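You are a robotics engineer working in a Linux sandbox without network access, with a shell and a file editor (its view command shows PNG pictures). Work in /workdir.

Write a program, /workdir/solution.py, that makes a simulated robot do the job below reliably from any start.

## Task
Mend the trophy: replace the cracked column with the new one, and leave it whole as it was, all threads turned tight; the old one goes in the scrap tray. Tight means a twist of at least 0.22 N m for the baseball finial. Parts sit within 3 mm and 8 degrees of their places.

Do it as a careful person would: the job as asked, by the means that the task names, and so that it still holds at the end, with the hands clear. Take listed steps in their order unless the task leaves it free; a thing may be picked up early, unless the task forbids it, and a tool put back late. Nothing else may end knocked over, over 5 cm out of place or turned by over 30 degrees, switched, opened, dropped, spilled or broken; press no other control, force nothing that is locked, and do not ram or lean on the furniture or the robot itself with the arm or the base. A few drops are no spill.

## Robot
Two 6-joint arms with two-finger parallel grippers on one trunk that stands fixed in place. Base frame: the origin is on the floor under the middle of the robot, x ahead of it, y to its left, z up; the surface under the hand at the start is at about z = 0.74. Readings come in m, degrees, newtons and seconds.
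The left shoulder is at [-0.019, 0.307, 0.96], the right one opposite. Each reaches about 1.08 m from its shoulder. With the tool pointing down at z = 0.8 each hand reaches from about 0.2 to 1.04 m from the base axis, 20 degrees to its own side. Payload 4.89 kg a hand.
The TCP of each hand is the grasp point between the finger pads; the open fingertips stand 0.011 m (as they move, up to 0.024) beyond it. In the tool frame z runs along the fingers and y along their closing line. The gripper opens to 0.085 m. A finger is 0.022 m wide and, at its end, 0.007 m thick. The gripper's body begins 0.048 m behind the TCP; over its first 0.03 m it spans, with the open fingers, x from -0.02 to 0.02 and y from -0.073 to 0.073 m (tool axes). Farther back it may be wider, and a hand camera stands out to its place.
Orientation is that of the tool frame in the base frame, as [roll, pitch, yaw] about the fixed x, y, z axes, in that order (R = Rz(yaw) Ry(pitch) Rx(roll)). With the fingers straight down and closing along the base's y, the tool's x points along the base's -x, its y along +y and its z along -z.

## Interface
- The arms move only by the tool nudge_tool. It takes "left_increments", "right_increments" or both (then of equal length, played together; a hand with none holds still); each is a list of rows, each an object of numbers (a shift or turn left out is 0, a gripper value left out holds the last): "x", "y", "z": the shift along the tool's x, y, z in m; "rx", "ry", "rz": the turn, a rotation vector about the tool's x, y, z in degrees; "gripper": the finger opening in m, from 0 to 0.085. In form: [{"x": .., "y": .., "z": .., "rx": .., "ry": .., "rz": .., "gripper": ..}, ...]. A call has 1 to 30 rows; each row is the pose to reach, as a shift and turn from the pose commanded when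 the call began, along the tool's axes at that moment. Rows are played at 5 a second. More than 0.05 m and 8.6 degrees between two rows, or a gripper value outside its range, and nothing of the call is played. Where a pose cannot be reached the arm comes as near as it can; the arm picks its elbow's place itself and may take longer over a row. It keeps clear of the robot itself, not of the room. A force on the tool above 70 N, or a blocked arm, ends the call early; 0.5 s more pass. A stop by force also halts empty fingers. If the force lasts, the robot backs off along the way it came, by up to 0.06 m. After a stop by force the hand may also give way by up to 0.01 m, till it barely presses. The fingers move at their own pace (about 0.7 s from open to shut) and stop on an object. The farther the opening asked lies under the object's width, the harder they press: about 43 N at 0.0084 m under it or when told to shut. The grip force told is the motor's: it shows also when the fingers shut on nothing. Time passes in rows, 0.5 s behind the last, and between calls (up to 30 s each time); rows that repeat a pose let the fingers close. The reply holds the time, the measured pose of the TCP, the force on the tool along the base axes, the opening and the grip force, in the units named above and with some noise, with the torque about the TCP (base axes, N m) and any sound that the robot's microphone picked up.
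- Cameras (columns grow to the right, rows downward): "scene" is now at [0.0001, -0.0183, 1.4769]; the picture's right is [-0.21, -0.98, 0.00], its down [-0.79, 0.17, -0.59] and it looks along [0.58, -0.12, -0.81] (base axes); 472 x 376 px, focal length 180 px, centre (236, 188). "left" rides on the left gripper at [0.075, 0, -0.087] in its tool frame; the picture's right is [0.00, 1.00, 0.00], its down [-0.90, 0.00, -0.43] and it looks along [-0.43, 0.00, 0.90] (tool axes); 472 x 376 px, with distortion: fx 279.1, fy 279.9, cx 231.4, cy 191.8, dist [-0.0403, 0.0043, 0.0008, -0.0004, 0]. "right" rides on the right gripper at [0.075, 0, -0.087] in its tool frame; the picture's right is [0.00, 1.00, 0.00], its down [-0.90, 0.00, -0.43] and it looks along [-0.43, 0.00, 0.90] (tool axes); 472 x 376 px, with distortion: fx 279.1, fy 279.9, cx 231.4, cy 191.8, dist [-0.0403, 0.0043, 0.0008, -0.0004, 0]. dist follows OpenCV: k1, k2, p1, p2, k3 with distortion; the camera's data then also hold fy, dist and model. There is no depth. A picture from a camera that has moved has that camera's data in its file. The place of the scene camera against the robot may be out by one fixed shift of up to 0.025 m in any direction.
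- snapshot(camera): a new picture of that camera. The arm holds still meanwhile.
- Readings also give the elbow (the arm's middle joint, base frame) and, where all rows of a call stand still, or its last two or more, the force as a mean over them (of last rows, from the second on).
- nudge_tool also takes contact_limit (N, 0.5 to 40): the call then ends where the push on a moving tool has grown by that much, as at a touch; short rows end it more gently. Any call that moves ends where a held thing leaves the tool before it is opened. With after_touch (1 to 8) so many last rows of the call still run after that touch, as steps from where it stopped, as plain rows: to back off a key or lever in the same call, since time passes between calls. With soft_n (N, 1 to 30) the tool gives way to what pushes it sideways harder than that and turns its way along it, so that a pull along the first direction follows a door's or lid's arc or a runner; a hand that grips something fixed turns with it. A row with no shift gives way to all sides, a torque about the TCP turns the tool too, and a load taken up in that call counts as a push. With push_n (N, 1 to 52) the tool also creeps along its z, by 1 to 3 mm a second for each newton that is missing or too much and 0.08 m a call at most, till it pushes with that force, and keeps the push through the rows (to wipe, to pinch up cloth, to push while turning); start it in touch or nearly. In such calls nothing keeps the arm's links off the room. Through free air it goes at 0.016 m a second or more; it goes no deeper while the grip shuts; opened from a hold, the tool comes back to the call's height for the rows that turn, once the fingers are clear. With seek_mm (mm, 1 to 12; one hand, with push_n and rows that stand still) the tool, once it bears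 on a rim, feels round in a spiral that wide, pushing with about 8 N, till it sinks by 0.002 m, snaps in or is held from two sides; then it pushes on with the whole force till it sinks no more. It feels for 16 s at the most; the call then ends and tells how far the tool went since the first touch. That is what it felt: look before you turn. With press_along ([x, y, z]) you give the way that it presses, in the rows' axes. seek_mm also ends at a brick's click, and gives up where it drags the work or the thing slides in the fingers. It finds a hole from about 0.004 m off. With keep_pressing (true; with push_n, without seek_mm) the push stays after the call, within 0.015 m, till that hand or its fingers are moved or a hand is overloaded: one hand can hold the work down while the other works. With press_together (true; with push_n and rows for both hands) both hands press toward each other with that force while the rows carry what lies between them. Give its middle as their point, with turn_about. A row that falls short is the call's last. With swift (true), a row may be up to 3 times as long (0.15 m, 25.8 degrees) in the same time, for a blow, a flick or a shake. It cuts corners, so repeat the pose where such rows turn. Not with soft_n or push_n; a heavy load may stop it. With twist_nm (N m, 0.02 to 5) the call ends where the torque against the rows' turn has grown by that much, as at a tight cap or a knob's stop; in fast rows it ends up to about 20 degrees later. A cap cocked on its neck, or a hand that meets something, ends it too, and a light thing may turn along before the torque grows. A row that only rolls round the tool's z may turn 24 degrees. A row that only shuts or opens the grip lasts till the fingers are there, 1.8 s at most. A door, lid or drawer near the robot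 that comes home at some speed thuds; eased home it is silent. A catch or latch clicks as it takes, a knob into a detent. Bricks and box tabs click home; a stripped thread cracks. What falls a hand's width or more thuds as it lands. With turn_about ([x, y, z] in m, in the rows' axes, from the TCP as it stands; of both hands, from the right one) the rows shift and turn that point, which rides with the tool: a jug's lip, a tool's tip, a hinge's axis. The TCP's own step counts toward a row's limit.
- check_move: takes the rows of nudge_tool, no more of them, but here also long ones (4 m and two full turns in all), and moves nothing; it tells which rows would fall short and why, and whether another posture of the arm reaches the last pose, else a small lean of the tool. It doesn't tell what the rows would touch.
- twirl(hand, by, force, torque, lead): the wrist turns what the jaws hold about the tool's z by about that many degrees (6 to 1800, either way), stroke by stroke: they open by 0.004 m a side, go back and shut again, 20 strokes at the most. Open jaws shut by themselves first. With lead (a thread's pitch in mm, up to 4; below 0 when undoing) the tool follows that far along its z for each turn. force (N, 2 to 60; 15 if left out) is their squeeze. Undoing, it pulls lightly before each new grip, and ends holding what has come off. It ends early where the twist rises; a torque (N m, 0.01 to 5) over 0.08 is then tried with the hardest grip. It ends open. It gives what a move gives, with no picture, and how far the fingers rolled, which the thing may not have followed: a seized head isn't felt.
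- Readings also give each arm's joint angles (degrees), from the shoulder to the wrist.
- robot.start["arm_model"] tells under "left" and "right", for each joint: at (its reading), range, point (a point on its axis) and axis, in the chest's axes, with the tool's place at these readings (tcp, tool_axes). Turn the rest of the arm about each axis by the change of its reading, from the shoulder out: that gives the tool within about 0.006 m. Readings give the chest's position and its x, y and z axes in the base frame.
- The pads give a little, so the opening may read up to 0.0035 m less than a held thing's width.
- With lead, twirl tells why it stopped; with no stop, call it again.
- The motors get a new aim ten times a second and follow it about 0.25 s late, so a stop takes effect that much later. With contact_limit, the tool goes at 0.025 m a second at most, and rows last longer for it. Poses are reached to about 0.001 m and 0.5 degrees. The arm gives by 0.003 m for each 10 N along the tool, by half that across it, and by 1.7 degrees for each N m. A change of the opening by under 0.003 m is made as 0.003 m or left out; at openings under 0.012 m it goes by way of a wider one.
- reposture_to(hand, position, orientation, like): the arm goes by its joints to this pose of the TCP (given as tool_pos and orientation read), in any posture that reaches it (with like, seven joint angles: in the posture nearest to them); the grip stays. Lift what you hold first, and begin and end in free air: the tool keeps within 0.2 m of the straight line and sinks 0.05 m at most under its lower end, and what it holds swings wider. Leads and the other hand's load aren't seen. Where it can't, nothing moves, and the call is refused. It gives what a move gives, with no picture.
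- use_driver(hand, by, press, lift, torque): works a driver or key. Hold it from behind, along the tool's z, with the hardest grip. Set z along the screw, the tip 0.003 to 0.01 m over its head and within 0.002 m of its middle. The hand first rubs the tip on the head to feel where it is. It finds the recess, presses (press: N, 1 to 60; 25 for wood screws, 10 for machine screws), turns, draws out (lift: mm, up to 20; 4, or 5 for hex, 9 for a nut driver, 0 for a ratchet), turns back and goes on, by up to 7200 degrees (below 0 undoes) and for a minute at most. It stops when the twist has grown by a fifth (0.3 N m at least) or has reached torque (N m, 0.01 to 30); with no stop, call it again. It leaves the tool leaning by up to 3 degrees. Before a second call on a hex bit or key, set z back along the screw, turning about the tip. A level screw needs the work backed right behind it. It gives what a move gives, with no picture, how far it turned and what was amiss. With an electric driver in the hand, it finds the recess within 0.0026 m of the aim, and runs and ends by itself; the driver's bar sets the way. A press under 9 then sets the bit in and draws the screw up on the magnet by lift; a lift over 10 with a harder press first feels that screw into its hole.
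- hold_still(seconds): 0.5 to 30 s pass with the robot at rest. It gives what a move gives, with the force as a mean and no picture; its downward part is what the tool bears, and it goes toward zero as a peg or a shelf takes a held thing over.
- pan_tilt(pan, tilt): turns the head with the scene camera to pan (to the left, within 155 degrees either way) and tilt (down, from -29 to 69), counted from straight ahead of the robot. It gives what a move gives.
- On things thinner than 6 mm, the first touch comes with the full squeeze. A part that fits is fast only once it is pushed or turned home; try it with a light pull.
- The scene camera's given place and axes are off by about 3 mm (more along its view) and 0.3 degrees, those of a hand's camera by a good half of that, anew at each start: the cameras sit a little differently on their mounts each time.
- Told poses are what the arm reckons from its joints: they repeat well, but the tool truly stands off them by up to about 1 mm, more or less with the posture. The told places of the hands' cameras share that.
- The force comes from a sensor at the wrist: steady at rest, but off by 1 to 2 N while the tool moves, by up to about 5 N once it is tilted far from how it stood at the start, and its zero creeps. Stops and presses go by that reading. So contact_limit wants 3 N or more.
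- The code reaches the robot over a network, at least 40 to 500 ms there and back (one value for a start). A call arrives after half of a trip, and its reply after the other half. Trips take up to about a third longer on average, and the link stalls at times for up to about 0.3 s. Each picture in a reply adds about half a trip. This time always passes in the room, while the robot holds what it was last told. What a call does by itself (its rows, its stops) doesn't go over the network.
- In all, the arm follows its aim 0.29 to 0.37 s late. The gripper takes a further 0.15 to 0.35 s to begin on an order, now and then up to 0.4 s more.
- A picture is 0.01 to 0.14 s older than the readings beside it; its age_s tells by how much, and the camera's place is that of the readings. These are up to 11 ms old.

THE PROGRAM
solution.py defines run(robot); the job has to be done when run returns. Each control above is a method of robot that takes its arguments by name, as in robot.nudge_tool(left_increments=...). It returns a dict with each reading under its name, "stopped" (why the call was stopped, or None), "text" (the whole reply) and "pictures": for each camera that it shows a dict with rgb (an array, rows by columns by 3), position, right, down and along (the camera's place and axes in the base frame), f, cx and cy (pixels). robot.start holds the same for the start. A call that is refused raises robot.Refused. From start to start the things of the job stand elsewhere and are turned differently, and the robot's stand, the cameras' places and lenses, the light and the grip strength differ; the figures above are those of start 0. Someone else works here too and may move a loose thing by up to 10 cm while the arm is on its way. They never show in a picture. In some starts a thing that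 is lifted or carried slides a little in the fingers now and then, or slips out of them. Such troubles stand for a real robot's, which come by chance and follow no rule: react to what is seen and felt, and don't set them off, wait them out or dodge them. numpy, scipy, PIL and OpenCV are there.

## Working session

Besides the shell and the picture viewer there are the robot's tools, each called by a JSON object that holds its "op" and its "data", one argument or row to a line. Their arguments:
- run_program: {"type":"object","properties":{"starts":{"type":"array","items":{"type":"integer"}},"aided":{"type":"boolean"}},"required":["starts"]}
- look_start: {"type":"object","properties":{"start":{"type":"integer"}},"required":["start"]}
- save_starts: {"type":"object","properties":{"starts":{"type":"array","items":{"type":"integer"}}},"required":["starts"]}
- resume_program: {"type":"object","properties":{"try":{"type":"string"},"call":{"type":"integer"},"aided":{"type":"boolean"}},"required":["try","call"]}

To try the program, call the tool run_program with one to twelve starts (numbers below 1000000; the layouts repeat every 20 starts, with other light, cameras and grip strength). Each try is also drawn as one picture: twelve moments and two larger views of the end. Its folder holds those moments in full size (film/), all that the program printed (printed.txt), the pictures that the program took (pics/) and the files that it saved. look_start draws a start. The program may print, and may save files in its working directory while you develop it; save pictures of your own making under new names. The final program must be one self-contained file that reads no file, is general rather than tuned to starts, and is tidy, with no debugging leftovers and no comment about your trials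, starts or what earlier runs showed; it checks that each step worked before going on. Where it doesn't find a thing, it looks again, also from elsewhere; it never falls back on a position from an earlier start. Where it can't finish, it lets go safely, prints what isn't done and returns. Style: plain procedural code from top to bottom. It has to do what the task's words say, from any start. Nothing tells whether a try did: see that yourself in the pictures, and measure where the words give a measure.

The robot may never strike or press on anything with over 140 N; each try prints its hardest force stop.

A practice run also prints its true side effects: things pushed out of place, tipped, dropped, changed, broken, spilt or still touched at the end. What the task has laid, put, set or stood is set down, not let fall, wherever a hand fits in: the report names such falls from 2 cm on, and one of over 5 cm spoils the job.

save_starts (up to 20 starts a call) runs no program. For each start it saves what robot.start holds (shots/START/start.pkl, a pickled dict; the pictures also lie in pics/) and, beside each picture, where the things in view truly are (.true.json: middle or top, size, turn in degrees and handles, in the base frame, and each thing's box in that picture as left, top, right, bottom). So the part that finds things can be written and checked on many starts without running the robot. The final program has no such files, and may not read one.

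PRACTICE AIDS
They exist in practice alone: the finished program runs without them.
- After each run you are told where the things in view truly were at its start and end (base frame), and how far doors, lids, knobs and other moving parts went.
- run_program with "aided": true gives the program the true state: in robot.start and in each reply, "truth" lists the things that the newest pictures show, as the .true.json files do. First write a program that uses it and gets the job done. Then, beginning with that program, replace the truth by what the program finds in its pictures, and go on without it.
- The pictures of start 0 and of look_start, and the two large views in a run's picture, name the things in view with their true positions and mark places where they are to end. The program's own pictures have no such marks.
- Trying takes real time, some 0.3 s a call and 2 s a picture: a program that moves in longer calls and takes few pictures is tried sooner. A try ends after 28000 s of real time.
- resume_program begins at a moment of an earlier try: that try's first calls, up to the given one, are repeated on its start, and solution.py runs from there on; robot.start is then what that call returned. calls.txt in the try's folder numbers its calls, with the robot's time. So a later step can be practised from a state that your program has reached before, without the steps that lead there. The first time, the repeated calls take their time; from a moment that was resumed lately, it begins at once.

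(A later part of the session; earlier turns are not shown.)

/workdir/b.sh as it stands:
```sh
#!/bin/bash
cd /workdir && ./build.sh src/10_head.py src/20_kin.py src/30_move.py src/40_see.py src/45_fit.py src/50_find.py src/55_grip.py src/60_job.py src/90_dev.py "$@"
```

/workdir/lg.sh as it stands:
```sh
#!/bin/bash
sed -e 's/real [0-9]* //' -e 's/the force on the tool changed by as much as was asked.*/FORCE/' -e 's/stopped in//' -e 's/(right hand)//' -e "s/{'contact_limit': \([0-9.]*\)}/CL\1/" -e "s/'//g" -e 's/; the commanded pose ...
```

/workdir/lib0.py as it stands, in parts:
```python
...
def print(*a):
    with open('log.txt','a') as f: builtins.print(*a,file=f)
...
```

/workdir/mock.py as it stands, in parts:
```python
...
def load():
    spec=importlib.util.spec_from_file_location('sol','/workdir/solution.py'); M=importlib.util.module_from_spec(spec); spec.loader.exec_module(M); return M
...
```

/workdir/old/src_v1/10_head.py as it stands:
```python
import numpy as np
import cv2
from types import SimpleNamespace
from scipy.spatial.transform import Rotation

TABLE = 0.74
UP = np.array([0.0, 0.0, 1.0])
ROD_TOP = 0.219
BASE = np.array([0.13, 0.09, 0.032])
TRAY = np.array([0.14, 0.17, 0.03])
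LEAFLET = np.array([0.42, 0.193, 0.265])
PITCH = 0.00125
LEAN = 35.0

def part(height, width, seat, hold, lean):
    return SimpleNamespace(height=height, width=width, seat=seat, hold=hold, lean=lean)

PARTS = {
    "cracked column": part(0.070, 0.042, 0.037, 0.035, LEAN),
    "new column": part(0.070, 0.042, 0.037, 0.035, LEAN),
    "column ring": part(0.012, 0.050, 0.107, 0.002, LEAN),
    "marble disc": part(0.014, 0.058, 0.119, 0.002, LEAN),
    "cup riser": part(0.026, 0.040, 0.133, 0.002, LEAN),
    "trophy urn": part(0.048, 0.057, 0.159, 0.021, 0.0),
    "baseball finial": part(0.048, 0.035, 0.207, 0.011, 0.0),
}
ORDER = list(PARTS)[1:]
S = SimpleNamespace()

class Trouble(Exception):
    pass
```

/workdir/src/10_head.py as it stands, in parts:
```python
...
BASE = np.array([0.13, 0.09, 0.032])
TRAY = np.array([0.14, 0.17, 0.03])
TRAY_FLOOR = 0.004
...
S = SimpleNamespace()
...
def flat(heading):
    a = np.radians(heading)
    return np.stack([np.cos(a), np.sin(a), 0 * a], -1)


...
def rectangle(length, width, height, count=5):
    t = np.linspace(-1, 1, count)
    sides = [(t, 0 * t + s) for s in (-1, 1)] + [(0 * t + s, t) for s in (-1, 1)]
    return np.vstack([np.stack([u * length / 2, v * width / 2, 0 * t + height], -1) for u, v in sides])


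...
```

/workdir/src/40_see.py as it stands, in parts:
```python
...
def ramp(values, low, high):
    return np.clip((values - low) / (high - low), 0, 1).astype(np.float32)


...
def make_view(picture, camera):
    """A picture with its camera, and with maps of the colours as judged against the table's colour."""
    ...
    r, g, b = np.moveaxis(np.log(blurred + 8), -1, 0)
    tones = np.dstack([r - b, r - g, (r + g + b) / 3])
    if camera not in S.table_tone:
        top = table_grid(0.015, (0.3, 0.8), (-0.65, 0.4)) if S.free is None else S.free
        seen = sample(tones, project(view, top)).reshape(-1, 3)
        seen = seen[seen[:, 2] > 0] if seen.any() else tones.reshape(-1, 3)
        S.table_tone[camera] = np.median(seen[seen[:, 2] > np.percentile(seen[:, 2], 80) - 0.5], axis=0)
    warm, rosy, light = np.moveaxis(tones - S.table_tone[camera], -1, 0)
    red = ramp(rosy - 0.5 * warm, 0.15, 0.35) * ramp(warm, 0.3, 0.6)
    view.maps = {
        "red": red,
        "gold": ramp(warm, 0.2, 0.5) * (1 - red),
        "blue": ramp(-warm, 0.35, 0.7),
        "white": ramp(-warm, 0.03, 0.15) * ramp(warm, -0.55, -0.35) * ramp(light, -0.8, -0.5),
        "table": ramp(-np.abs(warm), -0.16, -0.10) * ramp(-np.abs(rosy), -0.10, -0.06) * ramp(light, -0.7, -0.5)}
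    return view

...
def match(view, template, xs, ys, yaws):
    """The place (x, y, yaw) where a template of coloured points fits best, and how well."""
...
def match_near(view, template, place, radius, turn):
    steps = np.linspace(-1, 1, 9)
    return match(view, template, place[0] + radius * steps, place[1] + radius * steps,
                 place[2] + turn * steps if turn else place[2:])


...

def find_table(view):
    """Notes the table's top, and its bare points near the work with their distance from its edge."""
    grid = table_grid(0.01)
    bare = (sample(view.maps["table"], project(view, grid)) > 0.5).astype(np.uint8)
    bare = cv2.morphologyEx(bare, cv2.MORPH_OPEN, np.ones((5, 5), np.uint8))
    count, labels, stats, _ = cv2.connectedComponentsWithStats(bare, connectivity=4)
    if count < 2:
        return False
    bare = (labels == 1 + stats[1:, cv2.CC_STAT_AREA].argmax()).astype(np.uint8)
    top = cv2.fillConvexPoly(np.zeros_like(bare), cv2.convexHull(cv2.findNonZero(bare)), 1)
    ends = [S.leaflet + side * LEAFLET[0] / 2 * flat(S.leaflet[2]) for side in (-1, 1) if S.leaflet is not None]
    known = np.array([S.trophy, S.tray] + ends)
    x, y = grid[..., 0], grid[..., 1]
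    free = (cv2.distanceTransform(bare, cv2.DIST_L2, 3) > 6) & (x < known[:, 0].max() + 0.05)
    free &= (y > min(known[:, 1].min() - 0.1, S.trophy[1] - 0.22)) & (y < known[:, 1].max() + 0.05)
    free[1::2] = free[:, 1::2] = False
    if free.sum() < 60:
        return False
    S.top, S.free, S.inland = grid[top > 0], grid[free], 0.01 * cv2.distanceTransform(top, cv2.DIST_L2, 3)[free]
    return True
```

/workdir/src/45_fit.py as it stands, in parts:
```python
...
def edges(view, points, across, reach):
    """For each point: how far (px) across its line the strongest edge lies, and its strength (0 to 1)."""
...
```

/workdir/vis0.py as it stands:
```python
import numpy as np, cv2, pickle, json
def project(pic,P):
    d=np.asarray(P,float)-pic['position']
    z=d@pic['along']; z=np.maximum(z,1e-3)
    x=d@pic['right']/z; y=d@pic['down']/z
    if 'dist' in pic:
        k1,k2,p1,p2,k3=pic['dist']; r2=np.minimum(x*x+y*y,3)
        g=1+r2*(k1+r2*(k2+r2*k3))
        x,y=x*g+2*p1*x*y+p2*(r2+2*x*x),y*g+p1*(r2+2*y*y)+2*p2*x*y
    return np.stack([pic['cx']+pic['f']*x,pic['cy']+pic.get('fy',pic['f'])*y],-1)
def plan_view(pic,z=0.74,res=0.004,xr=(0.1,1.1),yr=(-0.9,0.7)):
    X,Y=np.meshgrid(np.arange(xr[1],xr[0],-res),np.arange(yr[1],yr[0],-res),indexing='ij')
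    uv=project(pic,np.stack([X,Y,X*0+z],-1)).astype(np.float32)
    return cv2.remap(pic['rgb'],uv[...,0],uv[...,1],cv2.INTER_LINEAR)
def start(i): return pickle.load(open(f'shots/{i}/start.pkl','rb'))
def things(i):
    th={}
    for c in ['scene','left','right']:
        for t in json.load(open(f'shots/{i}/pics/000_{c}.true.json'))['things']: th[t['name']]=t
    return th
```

```bash
cd /workdir; sed -n 20,135p runs/011_start32/log.txt | ./lg.sh 230 | cut -c1-230
```

```text
route 21 0
  play 22.9 look_at.travel 21 {x: -0.4994, y: 0.2598, z: 0.1562, rx: 13.3754, ry: -16.889, rz: 75.7013, gripper: 0.085}  | [0.1858, -0.6749, 0.8633] [140.0, 20.2, -0.2] F [0.0, 0.7, 1.0] T [-0.11, -0.06, 0.03] w 0.0853 j7 141.6 er
LOOK 006_inspect.look_at_right_none cpu 2
route 37 0
  play 29.7 look_at.travel 30 {x: 0.0243, y: 0.0638, z: -0.0094, rx: 52.6174, ry: 0.1413, rz: 144.2419, gripper: 0.085}  | [0.1653, -0.7412, 0.8635] [-13.4, 20.4, -0.1] F [0.9, 0.1, -1.8] T [-0.07, 0.03, -0.02] w 0.0853 j7 -99.0 e
  play 31.8 look_at.travel 7 {x: 0.0479, y: 0.055, z: -0.0175, rx: -18.3279, ry: 0.008, rz: -50.2913, gripper: 0.085}  | [0.1284, -0.6757, 0.8634] [40.0, 20.2, -0.1] F [0.2, 1.1, -1.0] T [-0.14, -0.03, -0.06] w 0.0853 j7 -156.3 er
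LOOK 007_inspect.look_at_right_none cpu 2
identify new column [0.1469, -0.6723, 0.7608] 96.4 0.7363 0.23499999940395355 0.256
route 26 0.167
  play 37.1 look_at.travel 26 {x: -0.6567, y: 0.6889, z: 0.2392, rx: -13.7456, ry: 0.0636, rz: -37.5787, gripper: 0.085}  | [0.1809, -0.583, 0.8633] [43.9, 20.0, -0.3] F [-0.8, 0.7, -0.9] T [-0.11, -0.18, -0.06] w 0.0853 j7 -155.9
      | right hand out of reach, approached as far as the arm can: row 3 (row 3: the arm would meet the robots body; short by 0.028 m and 1.0 degrees)
LOOK 008_inspect.look_at_right_none cpu 6
route 15 0
  play 38.1 look_at.travel 15 {x: -0.358, y: 0.1069, z: 0.1295, rx: -39.1889, ry: -0.1259, rz: -107.5219, gripper: 0.085}  | [0.1809, -0.5828, 0.8635] [44.3, 20.1, -0.2] F [-0.2, 0.1, -0.2] T [-0.02, -0.07, -0.02] w 0.0853 j7 -156
      | right hand out of reach, approached as far as the arm can: row 1 (row 1: the arm would meet the robots body; short by 0.025 m and 7.0 degrees)
LOOK 009_inspect.look_at_right_none cpu 6
identify new column [0.2166, 0.2509, 0.775] 0.0 0.74 0.0 0.0
route 16 0
  play 39.5 look_at.travel 16 {x: 0.0715, y: 0.0179, z: -0.2541, rx: 42.9254, ry: 0.0993, rz: 118.1783, gripper: 0.085}  | [0.181, -0.5828, 0.8635] [44.3, 20.1, -0.2] F [-0.1, 0.2, -0.5] T [-0.03, -0.06, -0.02] w 0.0853 j7 -156.2 
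      | right hand out of reach, approached as far as the arm can: row 1 (row 1: the arm would meet the robots body; short by 0.017 m and 8.0 degrees)
LOOK 010_search.look_at_right_none cpu 7
route 21 0.1132
  play 40.8 look_at.travel 21 {x: -0.2785, y: 0.0535, z: 0.238, rx: -41.9116, ry: -0.0358, rz: -114.8597, gripper: 0.085}  | [0.181, -0.5828, 0.8635] [44.3, 20.1, -0.2] F [0.0, 0.2, -0.7] T [-0.02, -0.04, -0.01] w 0.0853 j7 -156.2
      | right hand out of reach, approached as far as the arm can: row 1 (row 1: the arm would meet the robots body; short by 0.043 m and 8.0 degrees)
LOOK 011_inspect.look_at_right_none cpu 7
route 39 0
  play 42.0 look_at.travel 30 {x: -0.1827, y: -0.1743, z: -0.0822, rx: -58.1323, ry: -0.1596, rz: -159.6916, gripper: 0.085}  | [0.1813, -0.5823, 0.8907] [44.3, 20.0, -0.2] F [-0.2, 0.6, -0.9] T [-0.07, -0.06, -0.05] w 0.0853 j7 -
      | right hand out of reach, approached as far as the arm can: row 1 (row 1: the arm would meet the robots body; short by 0.007 m and 0.0 degrees)
  play 42.9 look_at.travel 9 {x: 0.0879, y: 0.0044, z: 0.1167, rx: 10.8215, ry: 0.0036, rz: 29.7703, gripper: 0.085}  | [0.1814, -0.5823, 0.8906] [44.3, 20.1, -0.2] F [-0.3, 0.5, -1.0] T [-0.05, -0.08, -0.05] w 0.0853 j7 -156.1 er
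      | right hand out of reach, approached as far as the arm can: row 1 (row 1: the arm would meet the robots body; short by 0.011 m and 8.0 degrees)
LOOK 012_inspect.look_at_right_none cpu 7
identify new column [0.547, -0.1416, 0.7696] 86.7 0.7467 0.7102000117301941 1.8394
STEP taking off the finial
route 17 0.0014
  play 48.7 lower_over_finial.travel 17 {x: 0.0405, y: 0.1, z: -0.1802, rx: 15.5097, ry: 15.9462, rz: 87.5682, gripper: 0.06}  | [0.1812, -0.5822, 0.8913] [44.3, 20.1, -0.2] F [0.0, 0.6, -1.0] T [-0.08, -0.06, -0.03] w 0.0603 j7 -
      | right hand out of reach, approached as far as the arm can: row 1 (row 1: the arm would meet the robots body; short by 0.039 m and 0.0 degrees)
LOOK 013_lower_over_finial.check_trophy_right_none cpu 11
see_trophy [-1.3947, -2.3059] 0.7666000127792358 1.1073
  play 54.4 trim.shift_by 30 {x: 0.0016, y: -0.4762, z: 0.0762}  | [0.4476, -0.8275, 0.8363] [44.4, 20.0, -0.2] F [-0.2, 0.2, -1.1] T [-0.02, -0.09, -0.02] w 0.0603 j7 -114.1 err [0.0, 0.0, 0.0] STOP  row 25 : the arm was blocked 
      | the right wrist leant on something, up to 22 N
      | stops so far: 1
  play 82.1 feel.shift_by 30 {x: -0.4712, y: 0.484, z: 0.0148} CL6 | [0.4269, -0.1686, 0.9832] [44.5, 19.9, -0.4] F [-1.9, -1.8, -1.6] T [-0.16, 0.01, 0.07] w 0.0603 j7 -32.1 err [-1.3, -0.6, 1.2] 
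      | stops so far: 1
      = base [0.423, -0.144, 0.856] y-102.0 t6; column ring [0.423, -0.144, 0.86] y-102.0 t6; disc [0.424, -0.143, 0.873] y-102.0 t6; riser [0.425, -0.141, 0.893] y-102.0 t6; urn [0.428, -0.139, 0.929] y-102.0 t6; finial [0.431, -
  play 84.6 grip_finial.roll_by 9 {rz: 192.1}  | [0.4267, -0.1684, 0.9837] [-147.2, -19.7, -4.1] F [-2.4, -1.6, -2.1] T [-0.14, -0.06, 0.04] w 0.06 j7 160.2 err [-1.5, -0.4, 1.7] 
      | stops so far: 1
      = base [0.425, -0.143, 0.858] y-103.0 t8; column ring [0.425, -0.142, 0.861] y-103.0 t8; disc [0.427, -0.141, 0.874] y-103.0 t8; riser [0.429, -0.14, 0.894] y-103.0 t8; urn [0.433, -0.137, 0.931] y-103.0 t8; finial [0.438, -
  play 85.9 grip_finial.open_to 1 {gripper: 0.042}  | [0.427, -0.1669, 0.9837] [-147.3, -19.6, -4.1] F [-1.64, 1.78, -1.21] T [-0.12, -0.06, -0.03] w 0.0429 j7 160.5 err [-1.2, 1.1, 1.7] 
      | stops so far: 1
      = base [0.421, -0.155, 0.853] y-104.0 t5; column ring [0.421, -0.155, 0.857] y-104.0 t5; disc [0.422, -0.156, 0.87] y-104.0 t5; riser [0.423, -0.156, 0.889] y-104.0 t5; urn [0.426, -0.158, 0.926] y-104.0 t5; finial [0.43, -0
  play 87.0 trim.shift_by 2 {x: -0.0032, y: 0.0023, z: 0.0101}  | [0.4284, -0.1682, 0.9743] [-147.1, -19.7, -4.3] F [-1.4, 3.9, 1.8] T [-0.09, 0.0, 0.0] w 0.0429 j7 159.8 err [-1.0, 1.0, 3.0] 
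      | stops so far: 1
      = base [0.424, -0.154, 0.853] y-104.0 t6; column ring [0.425, -0.154, 0.857] y-104.0 t6; disc [0.426, -0.155, 0.87] y-104.0 t6; riser [0.428, -0.155, 0.889] y-104.0 t6; urn [0.432, -0.156, 0.926] y-104.0 t6; finial [0.436, -
  play 88.8 grip_finial.shift_by 6 {x: -0.004, y: 0.0008, z: 0.0113} CL8 | [0.4278, -0.1681, 0.9678] [-147.2, -19.7, -4.7] F [-1.7, 1.7, -0.1] T [0.05, 0.05, 0.03] w 0.0429 j7 159.9 err [-1.6, 1.1, 0.0] STOP  row 6 : FORCE
      | stops so far: 1
      = cracked column [0.421, -0.153, 0.816] y-104.0 t6
  play 91.0 grip_finial.close_to 2 {gripper: 0.0231}  | [0.4287, -0.1676, 0.9709] [-147.4, -20.1, -4.7] F [-2.11, 5.63, 5.31] T [0.2, 0.13, -0.06] w 0.0313 j7 160.1 err [-0.7, 1.6, 3.1] 
      | stops so far: 1
      = base [0.427, -0.155, 0.854] y-105.0 t7; column ring [0.427, -0.156, 0.858] y-105.0 t7; disc [0.429, -0.156, 0.87] y-105.0 t7; riser [0.431, -0.157, 0.89] y-105.0 t7; urn [0.436, -0.159, 0.927] y-104.0 t7; finial [0.441, -0
  play 92.1 clear_away.unscrew 2 {z: 0.003}  | [0.4294, -0.1667, 0.9709] [-147.2, -20.0, -4.7] F [-2.6, 7.3, 12.8] T [0.05, 0.09, -0.07] w 0.0313 j7 160.1 err [-0.7, 1.8, 5.9] 
      | stops so far: 1
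      = column ring [0.428, -0.155, 0.857] y-104.0 t7; disc [0.43, -0.156, 0.87] y-104.0 t7; riser [0.432, -0.156, 0.89] y-104.0 t7; urn [0.437, -0.158, 0.927] y-104.0 t7; finial [0.442, -0.159, 0.974] y-111.0 t7; cracked column [
  play 93.0 twists.roll_by 1 {rz: -8.0}  | [0.4285, -0.1694, 0.9701] [-139.5, -20.0, -2.1] F [-5.7, -4.0, 12.7] T [0.22, 0.26, 0.06] w 0.0307 j7 151.6 err [-1.6, -0.9, 5.1] 
      | stops so far: 1
      = base [0.43, -0.16, 0.853] y-95.0 t5; column ring [0.431, -0.16, 0.856] y-95.0 t5; disc [0.432, -0.16, 0.869] y-95.0 t5; riser [0.434, -0.16, 0.889] y-95.0 t5; urn [0.437, -0.16, 0.926] y-95.0 t5; finial [0.44, -0.16, 0.974
  play 93.9 twists.roll_by 1 {rz: -8.0}  | [0.4286, -0.1699, 0.9699] [-132.1, -20.2, 0.8] F [-5.1, -4.7, 11.8] T [0.1, 0.16, -0.02] w 0.0307 j7 143.6 err [-1.5, -1.4, 4.9] 
      | stops so far: 1
      = base [0.435, -0.162, 0.852] y-86.0 t3; column ring [0.435, -0.162, 0.856] y-86.0 t3; disc [0.436, -0.162, 0.869] y-86.0 t3; riser [0.436, -0.162, 0.889] y-86.0 t3; urn [0.438, -0.16, 0.926] y-86.0 t3; finial [0.439, -0.159
  play 94.8 twists.roll_by 1 {rz: -8.0}  | [0.4288, -0.1697, 0.9699] [-125.1, -20.1, 3.6] F [-3.4, -5.2, 12.0] T [0.22, 0.11, -0.18] w 0.0304 j7 136.2 err [-1.3, -1.2, 4.9] 
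      | stops so far: 1
      = base [0.439, -0.163, 0.852] y-79.0 t3; column ring [0.439, -0.163, 0.856] y-79.0 t3; disc [0.439, -0.163, 0.869] y-79.0 t3; riser [0.439, -0.162, 0.889] y-79.0 t3; urn [0.438, -0.16, 0.926] y-79.0 t3; finial [0.437, -0.157
  play 96.5 twists.roll_by 1 {rz: -8.0}  | [0.4311, -0.1694, 0.9694] [-117.4, -19.4, 6.1] F [3.4, -2.4, 8.2] T [0.13, 0.24, -0.1] w 0.0293 j7 127.9 err [1.0, -0.9, 4.4] 
      | stops so far: 1
      = base [0.444, -0.156, 0.853] y-66.0 t3; column ring [0.444, -0.156, 0.856] y-66.0 t3; disc [0.444, -0.156, 0.869] y-66.0 t3; riser [0.443, -0.155, 0.889] y-66.0 t3; urn [0.441, -0.155, 0.926] y-66.0 t3; finial [0.438, -0.15
  play 97.4 unscrew.let_go_finial 1 {z: -0.0025}  | [0.4305, -0.1702, 0.9694] [-117.3, -19.3, 6.2] F [3.3, -1.7, 3.8] T [0.11, 0.18, -0.09] w 0.0293 j7 127.8 err [1.0, -1.1, 2.1] 
      | stops so far: 1
      = disc [0.443, -0.156, 0.869] y-66.0 t3; riser [0.442, -0.156, 0.889] y-66.0 t3; finial [0.437, -0.155, 0.974] y-86.0 t3
  play 99.9 let_go_finial.open_to 1 {gripper: 0.048}  | [0.4312, -0.1715, 0.9689] [-117.6, -19.4, 5.8] F [1.35, -0.17, -1.12] T [-0.17, -0.04, -0.06] w 0.0481 j7 127.8 err [1.7, -2.4, 1.6] 
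      | stops so far: 1
      = base [0.449, -0.157, 0.849] y-67.0 t0; column ring [0.449, -0.158, 0.853] y-66.0 t0; disc [0.45, -0.158, 0.866] y-66.0 t0; riser [0.45, -0.158, 0.886] y-66.0 t0; urn [0.45, -0.157, 0.923] y-66.0 t0; finial [0.449, -0.157, 
  play 101.0 trim.shift_by 2 {x: 0.006, y: -0.0029, z: -0.0121}  | [0.4259, -0.166, 0.9795] [-116.9, -18.8, 6.8] F [2.5, -1.3, -2.3] T [-0.11, 0.03, -0.1] w 0.0484 j7 128.5 err [-2.3, 2.0, -2.5] 
      | stops so far: 1
      = base [0.448, -0.154, 0.851] y-67.0 t2; column ring [0.448, -0.154, 0.855] y-66.0 t2; disc [0.448, -0.154, 0.868] y-66.0 t2; riser [0.448, -0.153, 0.888] y-66.0 t2; urn [0.447, -0.152, 0.925] y-66.0 t2; finial [0.446, -0.15
  play 102.7 grip_finial.close_to 2 {gripper: 0.0231}  | [0.4257, -0.1658, 0.9807] [-117.0, -18.7, 6.8] F [1.91, -2.01, -1.08] T [-0.1, -0.06, -0.07] w 0.0235 j7 128.6 err [-2.5, 2.2, -1.3] 
      | stops so far: 1
      = base [0.446, -0.151, 0.853] y-67.0 t4; column ring [0.446, -0.15, 0.857] y-67.0 t4; disc [0.446, -0.149, 0.87] y-66.0 t4; riser [0.445, -0.148, 0.89] y-66.0 t4; urn [0.445, -0.146, 0.927] y-66.0 t4; finial [0.443, -0.143, 
TROUBLE the fingers missed the finial
  play 104.0 back_off.open_to 1 {gripper: 0.0495}  | [0.4253, -0.1668, 0.9799] [-117.1, -18.6, 6.7] F [-0.11, -2.42, -2.68] T [-0.02, -0.02, -0.11] w 0.0499 j7 128.7 err [-0.4, -1.0, -0.8] 
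      | stops so far: 1
      = base [0.45, -0.154, 0.852] y-66.0 t2; column ring [0.45, -0.154, 0.855] y-66.0 t2; disc [0.45, -0.153, 0.868] y-66.0 t2; riser [0.45, -0.153, 0.888] y-66.0 t2; urn [0.451, -0.151, 0.925] y-66.0 t2; finial [0.451, -0.15, 0.
  play 106.5 feel.shift_by 9 {x: 0.0109, y: 0.0041, z: -0.0323} CL15 | [0.4254, -0.1658, 1.0143] [-117.0, -18.7, 6.8] F [-0.2, 0.4, -1.0] T [-0.04, -0.09, -0.03] w 0.0496 j7 128.7 err [-0.3, 0.0, -0.7] 
      | stops so far: 1
      = base [0.45, -0.158, 0.849] y-66.0 t0; column ring [0.45, -0.158, 0.853] y-66.0 t0; disc [0.45, -0.158, 0.866] y-66.0 t0; riser [0.45, -0.158, 0.886] y-66.0 t0; urn [0.45, -0.158, 0.923] y-66.0 t0; finial [0.45, -0.158, 0.9
route 15 0.0001
  play 110.2 look_at.travel 15 {x: 0.0203, y: -0.0614, z: -0.0146, rx: 4.9739, ry: -28.0716, rz: -77.8953, gripper: 0.085}  | [0.3755, -0.1249, 1.0283] [-40.0, 19.8, 0.3] F [0.0, 1.4, 0.0] T [-0.17, 0.0, -0.05] w 0.0853 j7 75.0 er
      | stops so far: 1
LOOK 014_regroup.look_at_right_none cpu 12
see_trophy [9.5, 8.5] 0.2718000113964081 0.5772
route 13 0
  play 113.8 look_at.travel 13 {x: -0.1013, y: 0.1217, z: -0.0164, rx: 34.2145, ry: -0.157, rz: 93.9656, gripper: 0.085}  | [0.5219, -0.0884, 1.0781] [-139.9, 19.9, 0.1] F [0.0, 1.2, 1.2] T [-0.11, -0.05, 0.05] w 0.0853 j7 165.2 e
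      | stops so far: 1
LOOK 015_locate_trophy.look_at_right_none cpu 12
locate 1.1914
route 34 0
  play 120.8 locate_trophy.travel 30 {x: -0.0693, y: 0.0045, z: 0.0704, rx: 24.0759, ry: 10.0655, rz: 122.0066, gripper: 0.085}  | [0.457, -0.1495, 1.0351] [96.3, 2.5, -0.1] F [0.6, 0.4, 0.6] T [-0.06, 0.08, 0.02] w 0.0853 j7 -79.
      | stops so far: 1
  play 122.3 locate_trophy.travel 4 {x: 0.0074, y: 0.0095, z: 0.0054, rx: -0.6404, ry: 2.2902, rz: -31.4548, gripper: 0.085}  | [0.4483, -0.1577, 1.0301] [127.7, -0.1, -0.2] F [0.7, -0.1, -0.4] T [0.01, 0.09, 0.01] w 0.0853 j7 -11
      | stops so far: 1
LOOK 016_regroup.locate_trophy_right_none cpu 12
route 17 0
  play 126.5 locate_trophy.travel 17 {rx: -0.086, ry: 0.0749, rz: 135.0974, gripper: 0.085}  | [0.4483, -0.1578, 1.0302] [-7.6, -0.0, 0.2] F [0.4, 1.0, 0.8] T [-0.14, 0.07, 0.0] w 0.0853 j7 25.0 err [0.1, -0.1, 0.2] 
      | stops so far: 1
LOOK 017_regroup.locate_trophy_right_none cpu 12
route 17 0
```

```bash
cd /workdir; python3 - <<'E'
import pickle,glob
for k in [20,21,22,23,24,25,26,27,28,29,30,32]:
    out=[];last=None
    for f in sorted(glob.glob(f'runs/011_start{k}/*.pkl')):
        pic,T,st=pickle.load(open(f,'rb'))
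        T={t['name']:t for t in T or []}
        if 'trophy base' in T:
            b=T['trophy base']; cur=(b['yaw'],)
            if cur!=last: out.append('%s:%d(%.3f,%.3f)'%(f.split('/')[-1][:3],b['yaw'],*b['centre'][:2]))
            last=cur
    print(k,' '.join(out))
E
```

```text
20 001:-67(0.502,-0.180)
21 001:-121(0.313,-0.101) 009:-112(0.312,-0.101) 112:-113(0.311,-0.100) 113:-114(0.311,-0.100)
22 001:-77(0.504,-0.028) 080:-78(0.503,-0.028) 081:-79(0.502,-0.028)
23 001:-98(0.453,-0.159) 086:-99(0.453,-0.158) 087:-101(0.451,-0.156)
24 001:-23(0.408,-0.303) 075:-28(0.410,-0.302) 076:-29(0.410,-0.301)
25 001:-114(0.604,-0.210) 009:-113(0.605,-0.209) 074:-114(0.604,-0.208) 075:-111(0.606,-0.208)
26 001:-135(0.449,-0.081) 075:-136(0.450,-0.081) 076:-140(0.450,-0.079)
27 001:-52(0.348,-0.324) 009:-49(0.347,-0.324)
28 001:-122(0.536,-0.069) 009:-121(0.535,-0.068) 085:-123(0.533,-0.068) 086:-124(0.532,-0.067)
29 001:-113(0.518,-0.105) 009:-110(0.516,-0.104)
30 001:-113(0.544,-0.128) 012:-110(0.543,-0.130)
32 001:-86(0.431,-0.166) 014:-66(0.450,-0.158) 020:-63(0.448,-0.158)
```

```bash
cd /workdir; cat x6.py; ls -la runs/012_start0; head -c 2500 runs/012_start0/log.txt; cat t14.py
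```

```text
def run(robot):
    import pickle,time
    S.robot,S.reply=robot,robot.start; S.arm=measure_arm(robot.start); S.held=None
    position, axes = told_pose("left")
    shift = axes.T @ (np.array([0.40, 0.50, 1.20]) - position)
    count = int(np.ceil(np.linalg.norm(shift) / 0.045))
    S.reply = S.robot.nudge_tool(left_increments=[row(shift * (i + 1) / count) for i in range(count)])
    S.aim=told_pose(); follow(leg(pose_of(*S.aim),np.array([0.6,-0.2,1.15,0,0,0.])))
    p0,R0=S.aim; here=pose_of(p0,R0); res=[]; t=time.time()
    rng=np.random.default_rng(int(abs(robot.start["right_tool_pos"][0])*1e5))
    while len(res)<400 and time.time()-t<500:
        y,z,lean,bank=rng.uniform(-0.7,0.4),rng.uniform(0.76,1.15),rng.choice([0,35,35,rng.uniform(-65,45),rng.uniform(-65,45)]),rng.choice([0,0,rng.uniform(-30,30)])
        h=upright_pose([0.35,y,z],rng.uniform(-140,140))[3]
        poses=np.array([[x,y,z,h,lean,bank] for x in np.arange(0.55,0.14,-0.015)])[:27]
        room,roll,_=arm_at(poses)
        if room[0]<0.02 or np.abs(roll).max()>170: continue
        poses=np.vstack([here+np.array([[1/3],[2/3]])*(poses[0]-here),poses])
        rows=[row(R0.T@(p-p0),Rotation.from_matrix(R0.T@a).as_rotvec(degrees=True)) for p,a in zip(*frame(poses))]
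        try: r=robot.check_move(right_increments=rows)
        except robot.Refused as e: print(e); continue
        if not res: print({k:v for k,v in r.items()})
        res.append((poses,r["text"]))
    pickle.dump(res,open("cm.pkl","wb")); print(len(res),time.time()-t)
total 1548
drwxr-xr-x  4 agent agent   4096 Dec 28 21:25 .
drwxr-xr-x 64 agent agent   4096 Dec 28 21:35 ..
-rw-r--r--  1 agent agent   8708 Jan  1  1970 calls.txt
-rw-r--r--  1 agent agent 623261 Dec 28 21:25 cm.pkl
drwxr-xr-x  2 agent agent   4096 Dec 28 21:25 film
-rw-r--r--  1 agent agent 842143 Jan  1  1970 film.png
-rw-r--r--  1 agent agent    601 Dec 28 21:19 log.txt
drwxr-xr-x  2 agent agent   4096 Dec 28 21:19 pics
-rw-r--r--  1 agent agent   1927 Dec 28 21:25 printed.txt
-rw-r--r--  1 agent agent  77338 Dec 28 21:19 solution.py
  play 4.8 _run_module_as_main._run_code 5 {'x': -0.13, 'y': 0.1046, 'z': 0.0792, 'ry': 0.1}  | [0.5996, -0.1998, 1.1498] [-0.0, -0.0, -0.1] F [-0.5, 0.3, 0.7] T [-0.03, -0.08, -0.01] w 0.0853 j7 8.9 err [-0.4, 0.2, -0.2] 
      = base [0.503, -0.18, 0.849] y-67.0 t0; new column [0.511, -0.433, 0.775] y19.0 t0; column ring [0.503, -0.18, 0.853] y-67.0 t0; disc [0.503, -0.18, 0.866] y-67.0 t0; riser [0.503, -0.18, 0.886] y-67.0 t0; urn [0.503, -0.18, 0.923] y-67.0 t0; finial [0.503, -0.18, 0.971] y-67.0 t0; cracked column [0.503, -0.18, 0.812] y-67.0 t0; leaflet [0.766, -0.281, 0.873] y-86.0 t0
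from t12 import *
def pts(P):
    p,ax=frame(P); a=arm_at(P)[2]
    return np.concatenate([a,(p+ax@np.array([0.08,0,-0.1]))[:,None]],1)
rb=arm_at(bad)[0]; rg=arm_at(good)[0]
G=pts(good[rg>-0.01]); sel=(rb>-0.005)&(why=="the arm would meet the robot's body")
B1=pts(bad[sel]); B2=pts(bad[(rb>-0.005)&(why=="the arm would meet the other arm")])
o=np.argsort(B1[:,4,2]); print(B1[o,4][::3].round(2).tolist())
def rule(P,a,b,c,d): 
    return np.minimum(np.maximum(P[:,[0,1,4],0]-a,P[:,[0,1,4],2]-b).min(1),9), (np.hypot(P[:,[0,1,4],0]-0.06,P[:,[0,1,4],1]-c).min(1)-d)
for a in(0.17,0.19,0.21,0.23):
    for b in(0.86,0.88,0.9,0.93): print('plate',a,b,(rule(B1,a,b,0,0)[0]>0).sum(),(rule(G,a,b,0,0)[0]<0).mean().round(3))
for c in(0.25,0.3,0.35):
    for d in(0.2,0.23,0.26,0.29): print('left',c,d,(rule(B2,0,0,c,d)[1]>0).sum(),(rule(G,0,0,c,d)[1]<0).mean().round(3))
print(bad[sel][rule(B1,0.21,0.9,0,0)[0]>0].round(2).tolist())
print()
def sph(P):
    p,ax=frame(P); s=hand_spheres(0.085); return p[:,None]+np.einsum('pij,kj->pki',ax,s[:,:3]),s[:,3]
pb,r=sph(bad[sel]); pg,_=sph(good[rg>-0.01][::3])
for a in(0.16,0.17,0.18,0.19,0.2):
    print(a,[(b,int(((solid_distance(pb[...,0]-a,pb[...,2]-b)-r).min(1)>0).sum()),float(((solid_distance(pg[...,0]-a,pg[...,2]-b)-r).min(1)<0).mean().round(3))) for b in(0.78,0.8,0.81,0.82,0.83,0.84)])
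```

```bash
cd /workdir; cat runs/012_start0/printed.txt | cut -c1-2000; head -5 runs/012_start0/calls.txt; python3 - <<'E'
import pickle,collections,re
r=pickle.load(open('runs/012_start0/cm.pkl','rb'))
for p,t in r[:8]: print(repr(t[:500]))
E
```

```text
{'stopped': None, 'text': "right hand would fall short: row 12, 13, 14, 15, 16, 17, 18, 19, 20, 21, 22, 23, 24, 25, 26, 27, 28, 29 (row 12: the arm would meet the robot's body; short by 0.015 m and 0.0 degrees; no clear posture reaches the last pose from here)", 'right hand would fall short': "row 12, 13, 14, 15, 16, 17, 18, 19, 20, 21, 22, 23, 24, 25, 26, 27, 28, 29 (row 12: the arm would meet the robot's body; short by 0.015 m and 0.0 degrees; no clear posture reaches the last pose from here)", 'truth': [{'name': 'trophy base', 'centre': [0.503, -0.18, 0.849], 'size': [0.13, 0.09, 0.219], 'yaw': -67.0, 'tilt': 0, 'foot_top_z': [0.74, 0.959]}, {'name': 'new column', 'centre': [0.511, -0.433, 0.775], 'size': [0.042, 0.042, 0.07], 'yaw': 19.0, 'tilt': 0, 'foot_top_z': [0.74, 0.81]}, {'name': 'column ring', 'centre': [0.503, -0.18, 0.853], 'size': [0.05, 0.05, 0.012], 'yaw': -67.0, 'tilt': 0, 'foot_top_z': [0.847, 0.859]}, {'name': 'marble disc', 'centre': [0.503, -0.18, 0.866], 'size': [0.058, 0.058, 0.014], 'yaw': -67.0, 'tilt': 0, 'foot_top_z': [0.859, 0.873]}, {'name': 'cup riser', 'centre': [0.503, -0.18, 0.886], 'size': [0.04, 0.04, 0.026], 'yaw': -67.0, 'tilt': 0, 'foot_top_z': [0.873, 0.899]}, {'name': 'trophy urn', 'centre': [0.503, -0.18, 0.923], 'size': [0.091, 0.057, 0.048], 'yaw': -67.0, 'tilt': 0, 'foot_top_z': [0.899, 0.947]}, {'name': 'baseball finial', 'centre': [0.503, -0.18, 0.971], 'size': [0.035, 0.035, 0.048], 'yaw': -67.0, 'tilt': 0, 'foot_top_z': [0.947, 0.995]}, {'name': 'cracked column', 'centre':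 [0.503, -0.18, 0.812], 'size': [0.042, 0.042, 0.07], 'yaw': -67.0, 'tilt': 0, 'foot_top_z': [0.777, 0.847]}, {'name': 'scrap', 'top': [0.46, 0.19, 0.744], 'size': [0.134, 0.164], 'yaw': -90.0}, {'name': 'trophy leaflet', 'centre': [0.766, -0.281, 0.873], 'size': [0.42, 0.193, 0.265], 'yaw': -86.0, 'tilt': 0, 'foot_top_z': [0.74, 1.005]}], 'pictures': {}}
400 345.12637162208557
1 3.0 s nudge_tool
2 4.8 s nudge_tool
3 5.1 s check_move
4 5.3 s check_move
5 5.5 s check_move
"right hand would fall short: row 12, 13, 14, 15, 16, 17, 18, 19, 20, 21, 22, 23, 24, 25, 26, 27, 28, 29 (row 12: the arm would meet the robot's body; short by 0.015 m and 0.0 degrees; no clear posture reaches the last pose from here)"
"right hand would fall short: row 25, 26, 27, 28, 29 (row 25: the arm would meet the robot's body; short by 0.008 m and 0.0 degrees; no clear posture reaches the last pose from here)"
'every row is in reach'
'every row is in reach'
'every row is in reach'
'every row is in reach'
'every row is in reach'
"right hand would fall short: row 15, 16, 17, 18, 19, 20, 21, 22, 23, 24, 25, 26, 27, 28, 29 (row 15: the arm would meet the robot's body; short by 0.007 m and 0.0 degrees; no clear posture reaches the last pose from here; it does with the tool turned by [-13.0, -2.0, -8.0] degrees about the base axes)"
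```

```bash
cd /workdir; mkdir -p my; python3 - <<'E'
import vis0,cv2,numpy as np
ims=[]
for i in range(20):
    p=vis0.start(i)['pictures']['scene']
    im=vis0.plan_view(p,res=0.005,xr=(0.05,1.15),yr=(-1.1,0.8))[...,::-1].copy()
    cv2.putText(im,str(i),(3,14),0,0.5,(0,255,255),1); ims.append(im)
cv2.imwrite('my/plans20.png',np.vstack([np.hstack(ims[k:k+4]) for k in range(0,20,4)]))
E
```

```text
(no output)
```

View /workdir/my/plans20.png

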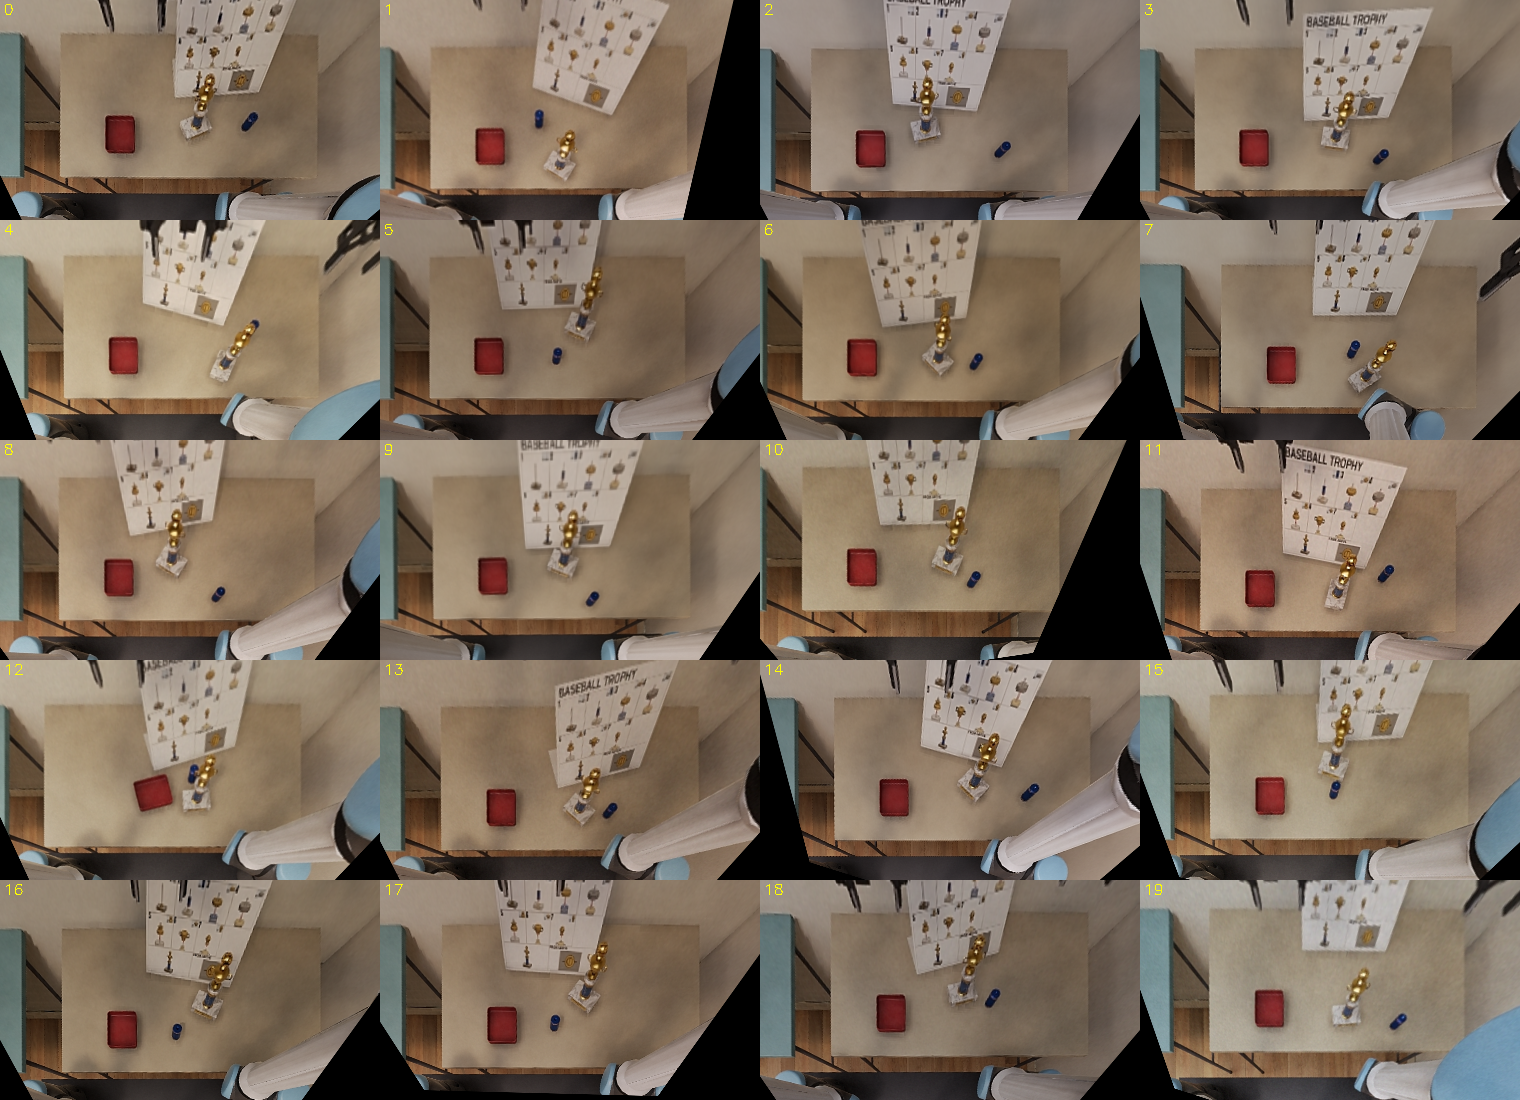

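```bash
cd /workdir; cp -r src old/src_011; python3 - <<'E'
import re
def sub(f,a,b,n=1):
    s=open(f).read(); assert s.count(a)>=1,(f,a); assert n!=1 or s.count(a)==1,(f,a,s.count(a)); open(f,'w').write(s.replace(a,b))
sub('src/10_head.py','TRAY = np.array([0.14','TOP = np.array([0.71, 1.28, 0.0])\nTRAY = np.array([0.14')
s=open('src/40_see.py').read()
i=s.index('def find_table'); 
s=s[:i]+'''def find_table(view):
    """The place of the table's top, by its near and left edges."""
    def template(margin):
        near = np.array([(-TOP[0] / 2, y, 0) for y in np.linspace(-0.3, 0.6, 24)])
        left = np.array([(x, TOP[1] / 2, 0) for x in np.linspace(-0.32, -0.02, 12)])
        return [("table", side, edge + side * margin * flat(inward))
                for edge, inward in ((near, 0), (left, -90)) for side in (1, -1)]
    place, _ = match(view, template(0.02), np.arange(0.45, 0.8, 0.015), np.arange(-0.45, 0.2, 0.015), [0.0])
    place, score = match_near(view, template(0.008), place, 0.02, 0)
    return place if score > 0.8 else None
'''
open('src/40_see.py','w').write(s)
sub('src/40_see.py','red = ramp(rosy - 0.5 * warm, 0.15, 0.35) * ramp(warm, 0.3, 0.6)','red = ramp(rosy - 0.5 * warm, 0.15, 0.35) * ramp(warm, 0.1, 0.3)')
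E
cat > t15.py <<'E'
from vlib import *
ims=[]
fs=[('s%d'%i,vis0.start(i)['pictures']['scene']) for i in range(20)]
for f in sorted(glob.glob('runs/011*/*scene*.pkl')):
    fs.append((f[9:20],pickle.load(open(f,'rb'))[0]))
for n,p in fs:
    S.table_tone={}; v=make_view(p,'scene')
    def template(margin):
        near = np.array([(-TOP[0] / 2, y, 0) for y in np.linspace(-0.3, 0.6, 24)])
        left = np.array([(x, TOP[1] / 2, 0) for x in np.linspace(-0.32, -0.02, 12)])
        return [("table", side, edge + side * margin * flat(inward)) for edge, inward in ((near, 0), (left, -90)) for side in (1, -1)]
    t=find_table(v); print(n,t.round(3) if t is not None else None, round(match_near(v,template(0.008),t,0,0)[1],2) if t is not None else '',end=' | ')
    im=vis0.plan_view(p,res=0.005,xr=(0.05,1.15),yr=(-1.1,0.8))[...,::-1].copy()
    if t is not None:
        c=[(int((0.8-(t[1]+s*TOP[1]/2))/0.005),int((1.15-(t[0]+s*TOP[0]/2))/0.005)) for s in(-1,1)]; cv2.rectangle(im,*c,(0,255,0),1)
    cv2.putText(im,n,(3,14),0,0.5,(0,255,255),1); ims.append(im)
cv2.imwrite('my/plans20.png',np.vstack([np.hstack(ims[k:k+4]) for k in range(0,20,4)]))
E
python3 t15.py
```

```text
s0 [ 0.62  -0.135  0.   ] 1.97 | s1 [ 0.56  -0.085  0.   ] 1.96 | s2 [ 0.555 -0.09   0.   ] 1.96 | s3 [ 0.555 -0.11   0.   ] 1.87 | s4 [ 0.615 -0.155  0.   ] 1.91 | s5 [ 0.615 -0.08   0.   ] 1.97 | s6 [ 0.6   -0.045  0.   ] 2.0 | s7 [ 0.57  -0.245  0.   ] 1.78 | s8 [ 0.605 -0.13   0.   ] 1.94 | s9 [ 0.61 -0.1   0.  ] 1.9 | s10 [ 0.65  -0.045  0.   ] 1.95 | s11 [ 0.555 -0.14   0.   ] 1.96 | s12 [ 0.57 -0.05  0.  ] 1.83 | s13 [ 0.555 -0.14   0.   ] 1.8 | s14 [ 0.605 -0.21   0.   ] 1.86 | s15 [ 0.615 -0.185  0.   ] 1.96 | s16 [ 0.545 -0.145  0.   ] 1.79 | s17 [ 0.565 -0.145  0.   ] 1.74 | s18 [ 0.625 -0.19   0.   ]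 1.93 | s19 [ 0.65 -0.18  0.  ] 1.94 | start20/005 [ 0.61  -0.155  0.   ] 1.82 | start20/055 [ 0.61  -0.155  0.   ] 1.75 | start21/005 [ 0.575 -0.085  0.   ] 1.45 | start21/073 [ 0.58  -0.085  0.   ] 1.33 | start21/083 [ 0.58  -0.085  0.   ] 1.45 | start22/005 [ 0.56 -0.1   0.  ] 1.53 | start23/005 [ 0.55 -0.09  0.  ] 1.6 | start24/005 [ 0.61  -0.135  0.   ] 1.8 | start25/005 [ 0.61  -0.075  0.   ] 1.76 | start26/005 [ 0.61 -0.03  0.  ] 1.6 | start27/005 [ 0.555 -0.26   0.   ] 1.76 | start28/005 [ 0.6   -0.155  0.   ] 1.86 | start29/005 [ 0.605 -0.105  0.   ] 1.72 | start29/074 [ 0.605 -0.105  0.   ] 1.7 | start29/081 [ 0.605 -0.1    0.   ] 1.68 | start29/092 [ 0.605 -0.1    0.   ] 1.72 | start30/005 [ 0.67 -0.04  0.  ] 1.88 | start30/008 [ 0.67 -0.04  0.  ] 1.93 | start32/005 [ 0.565 -0.06   0.   ] 1.6 | 
```

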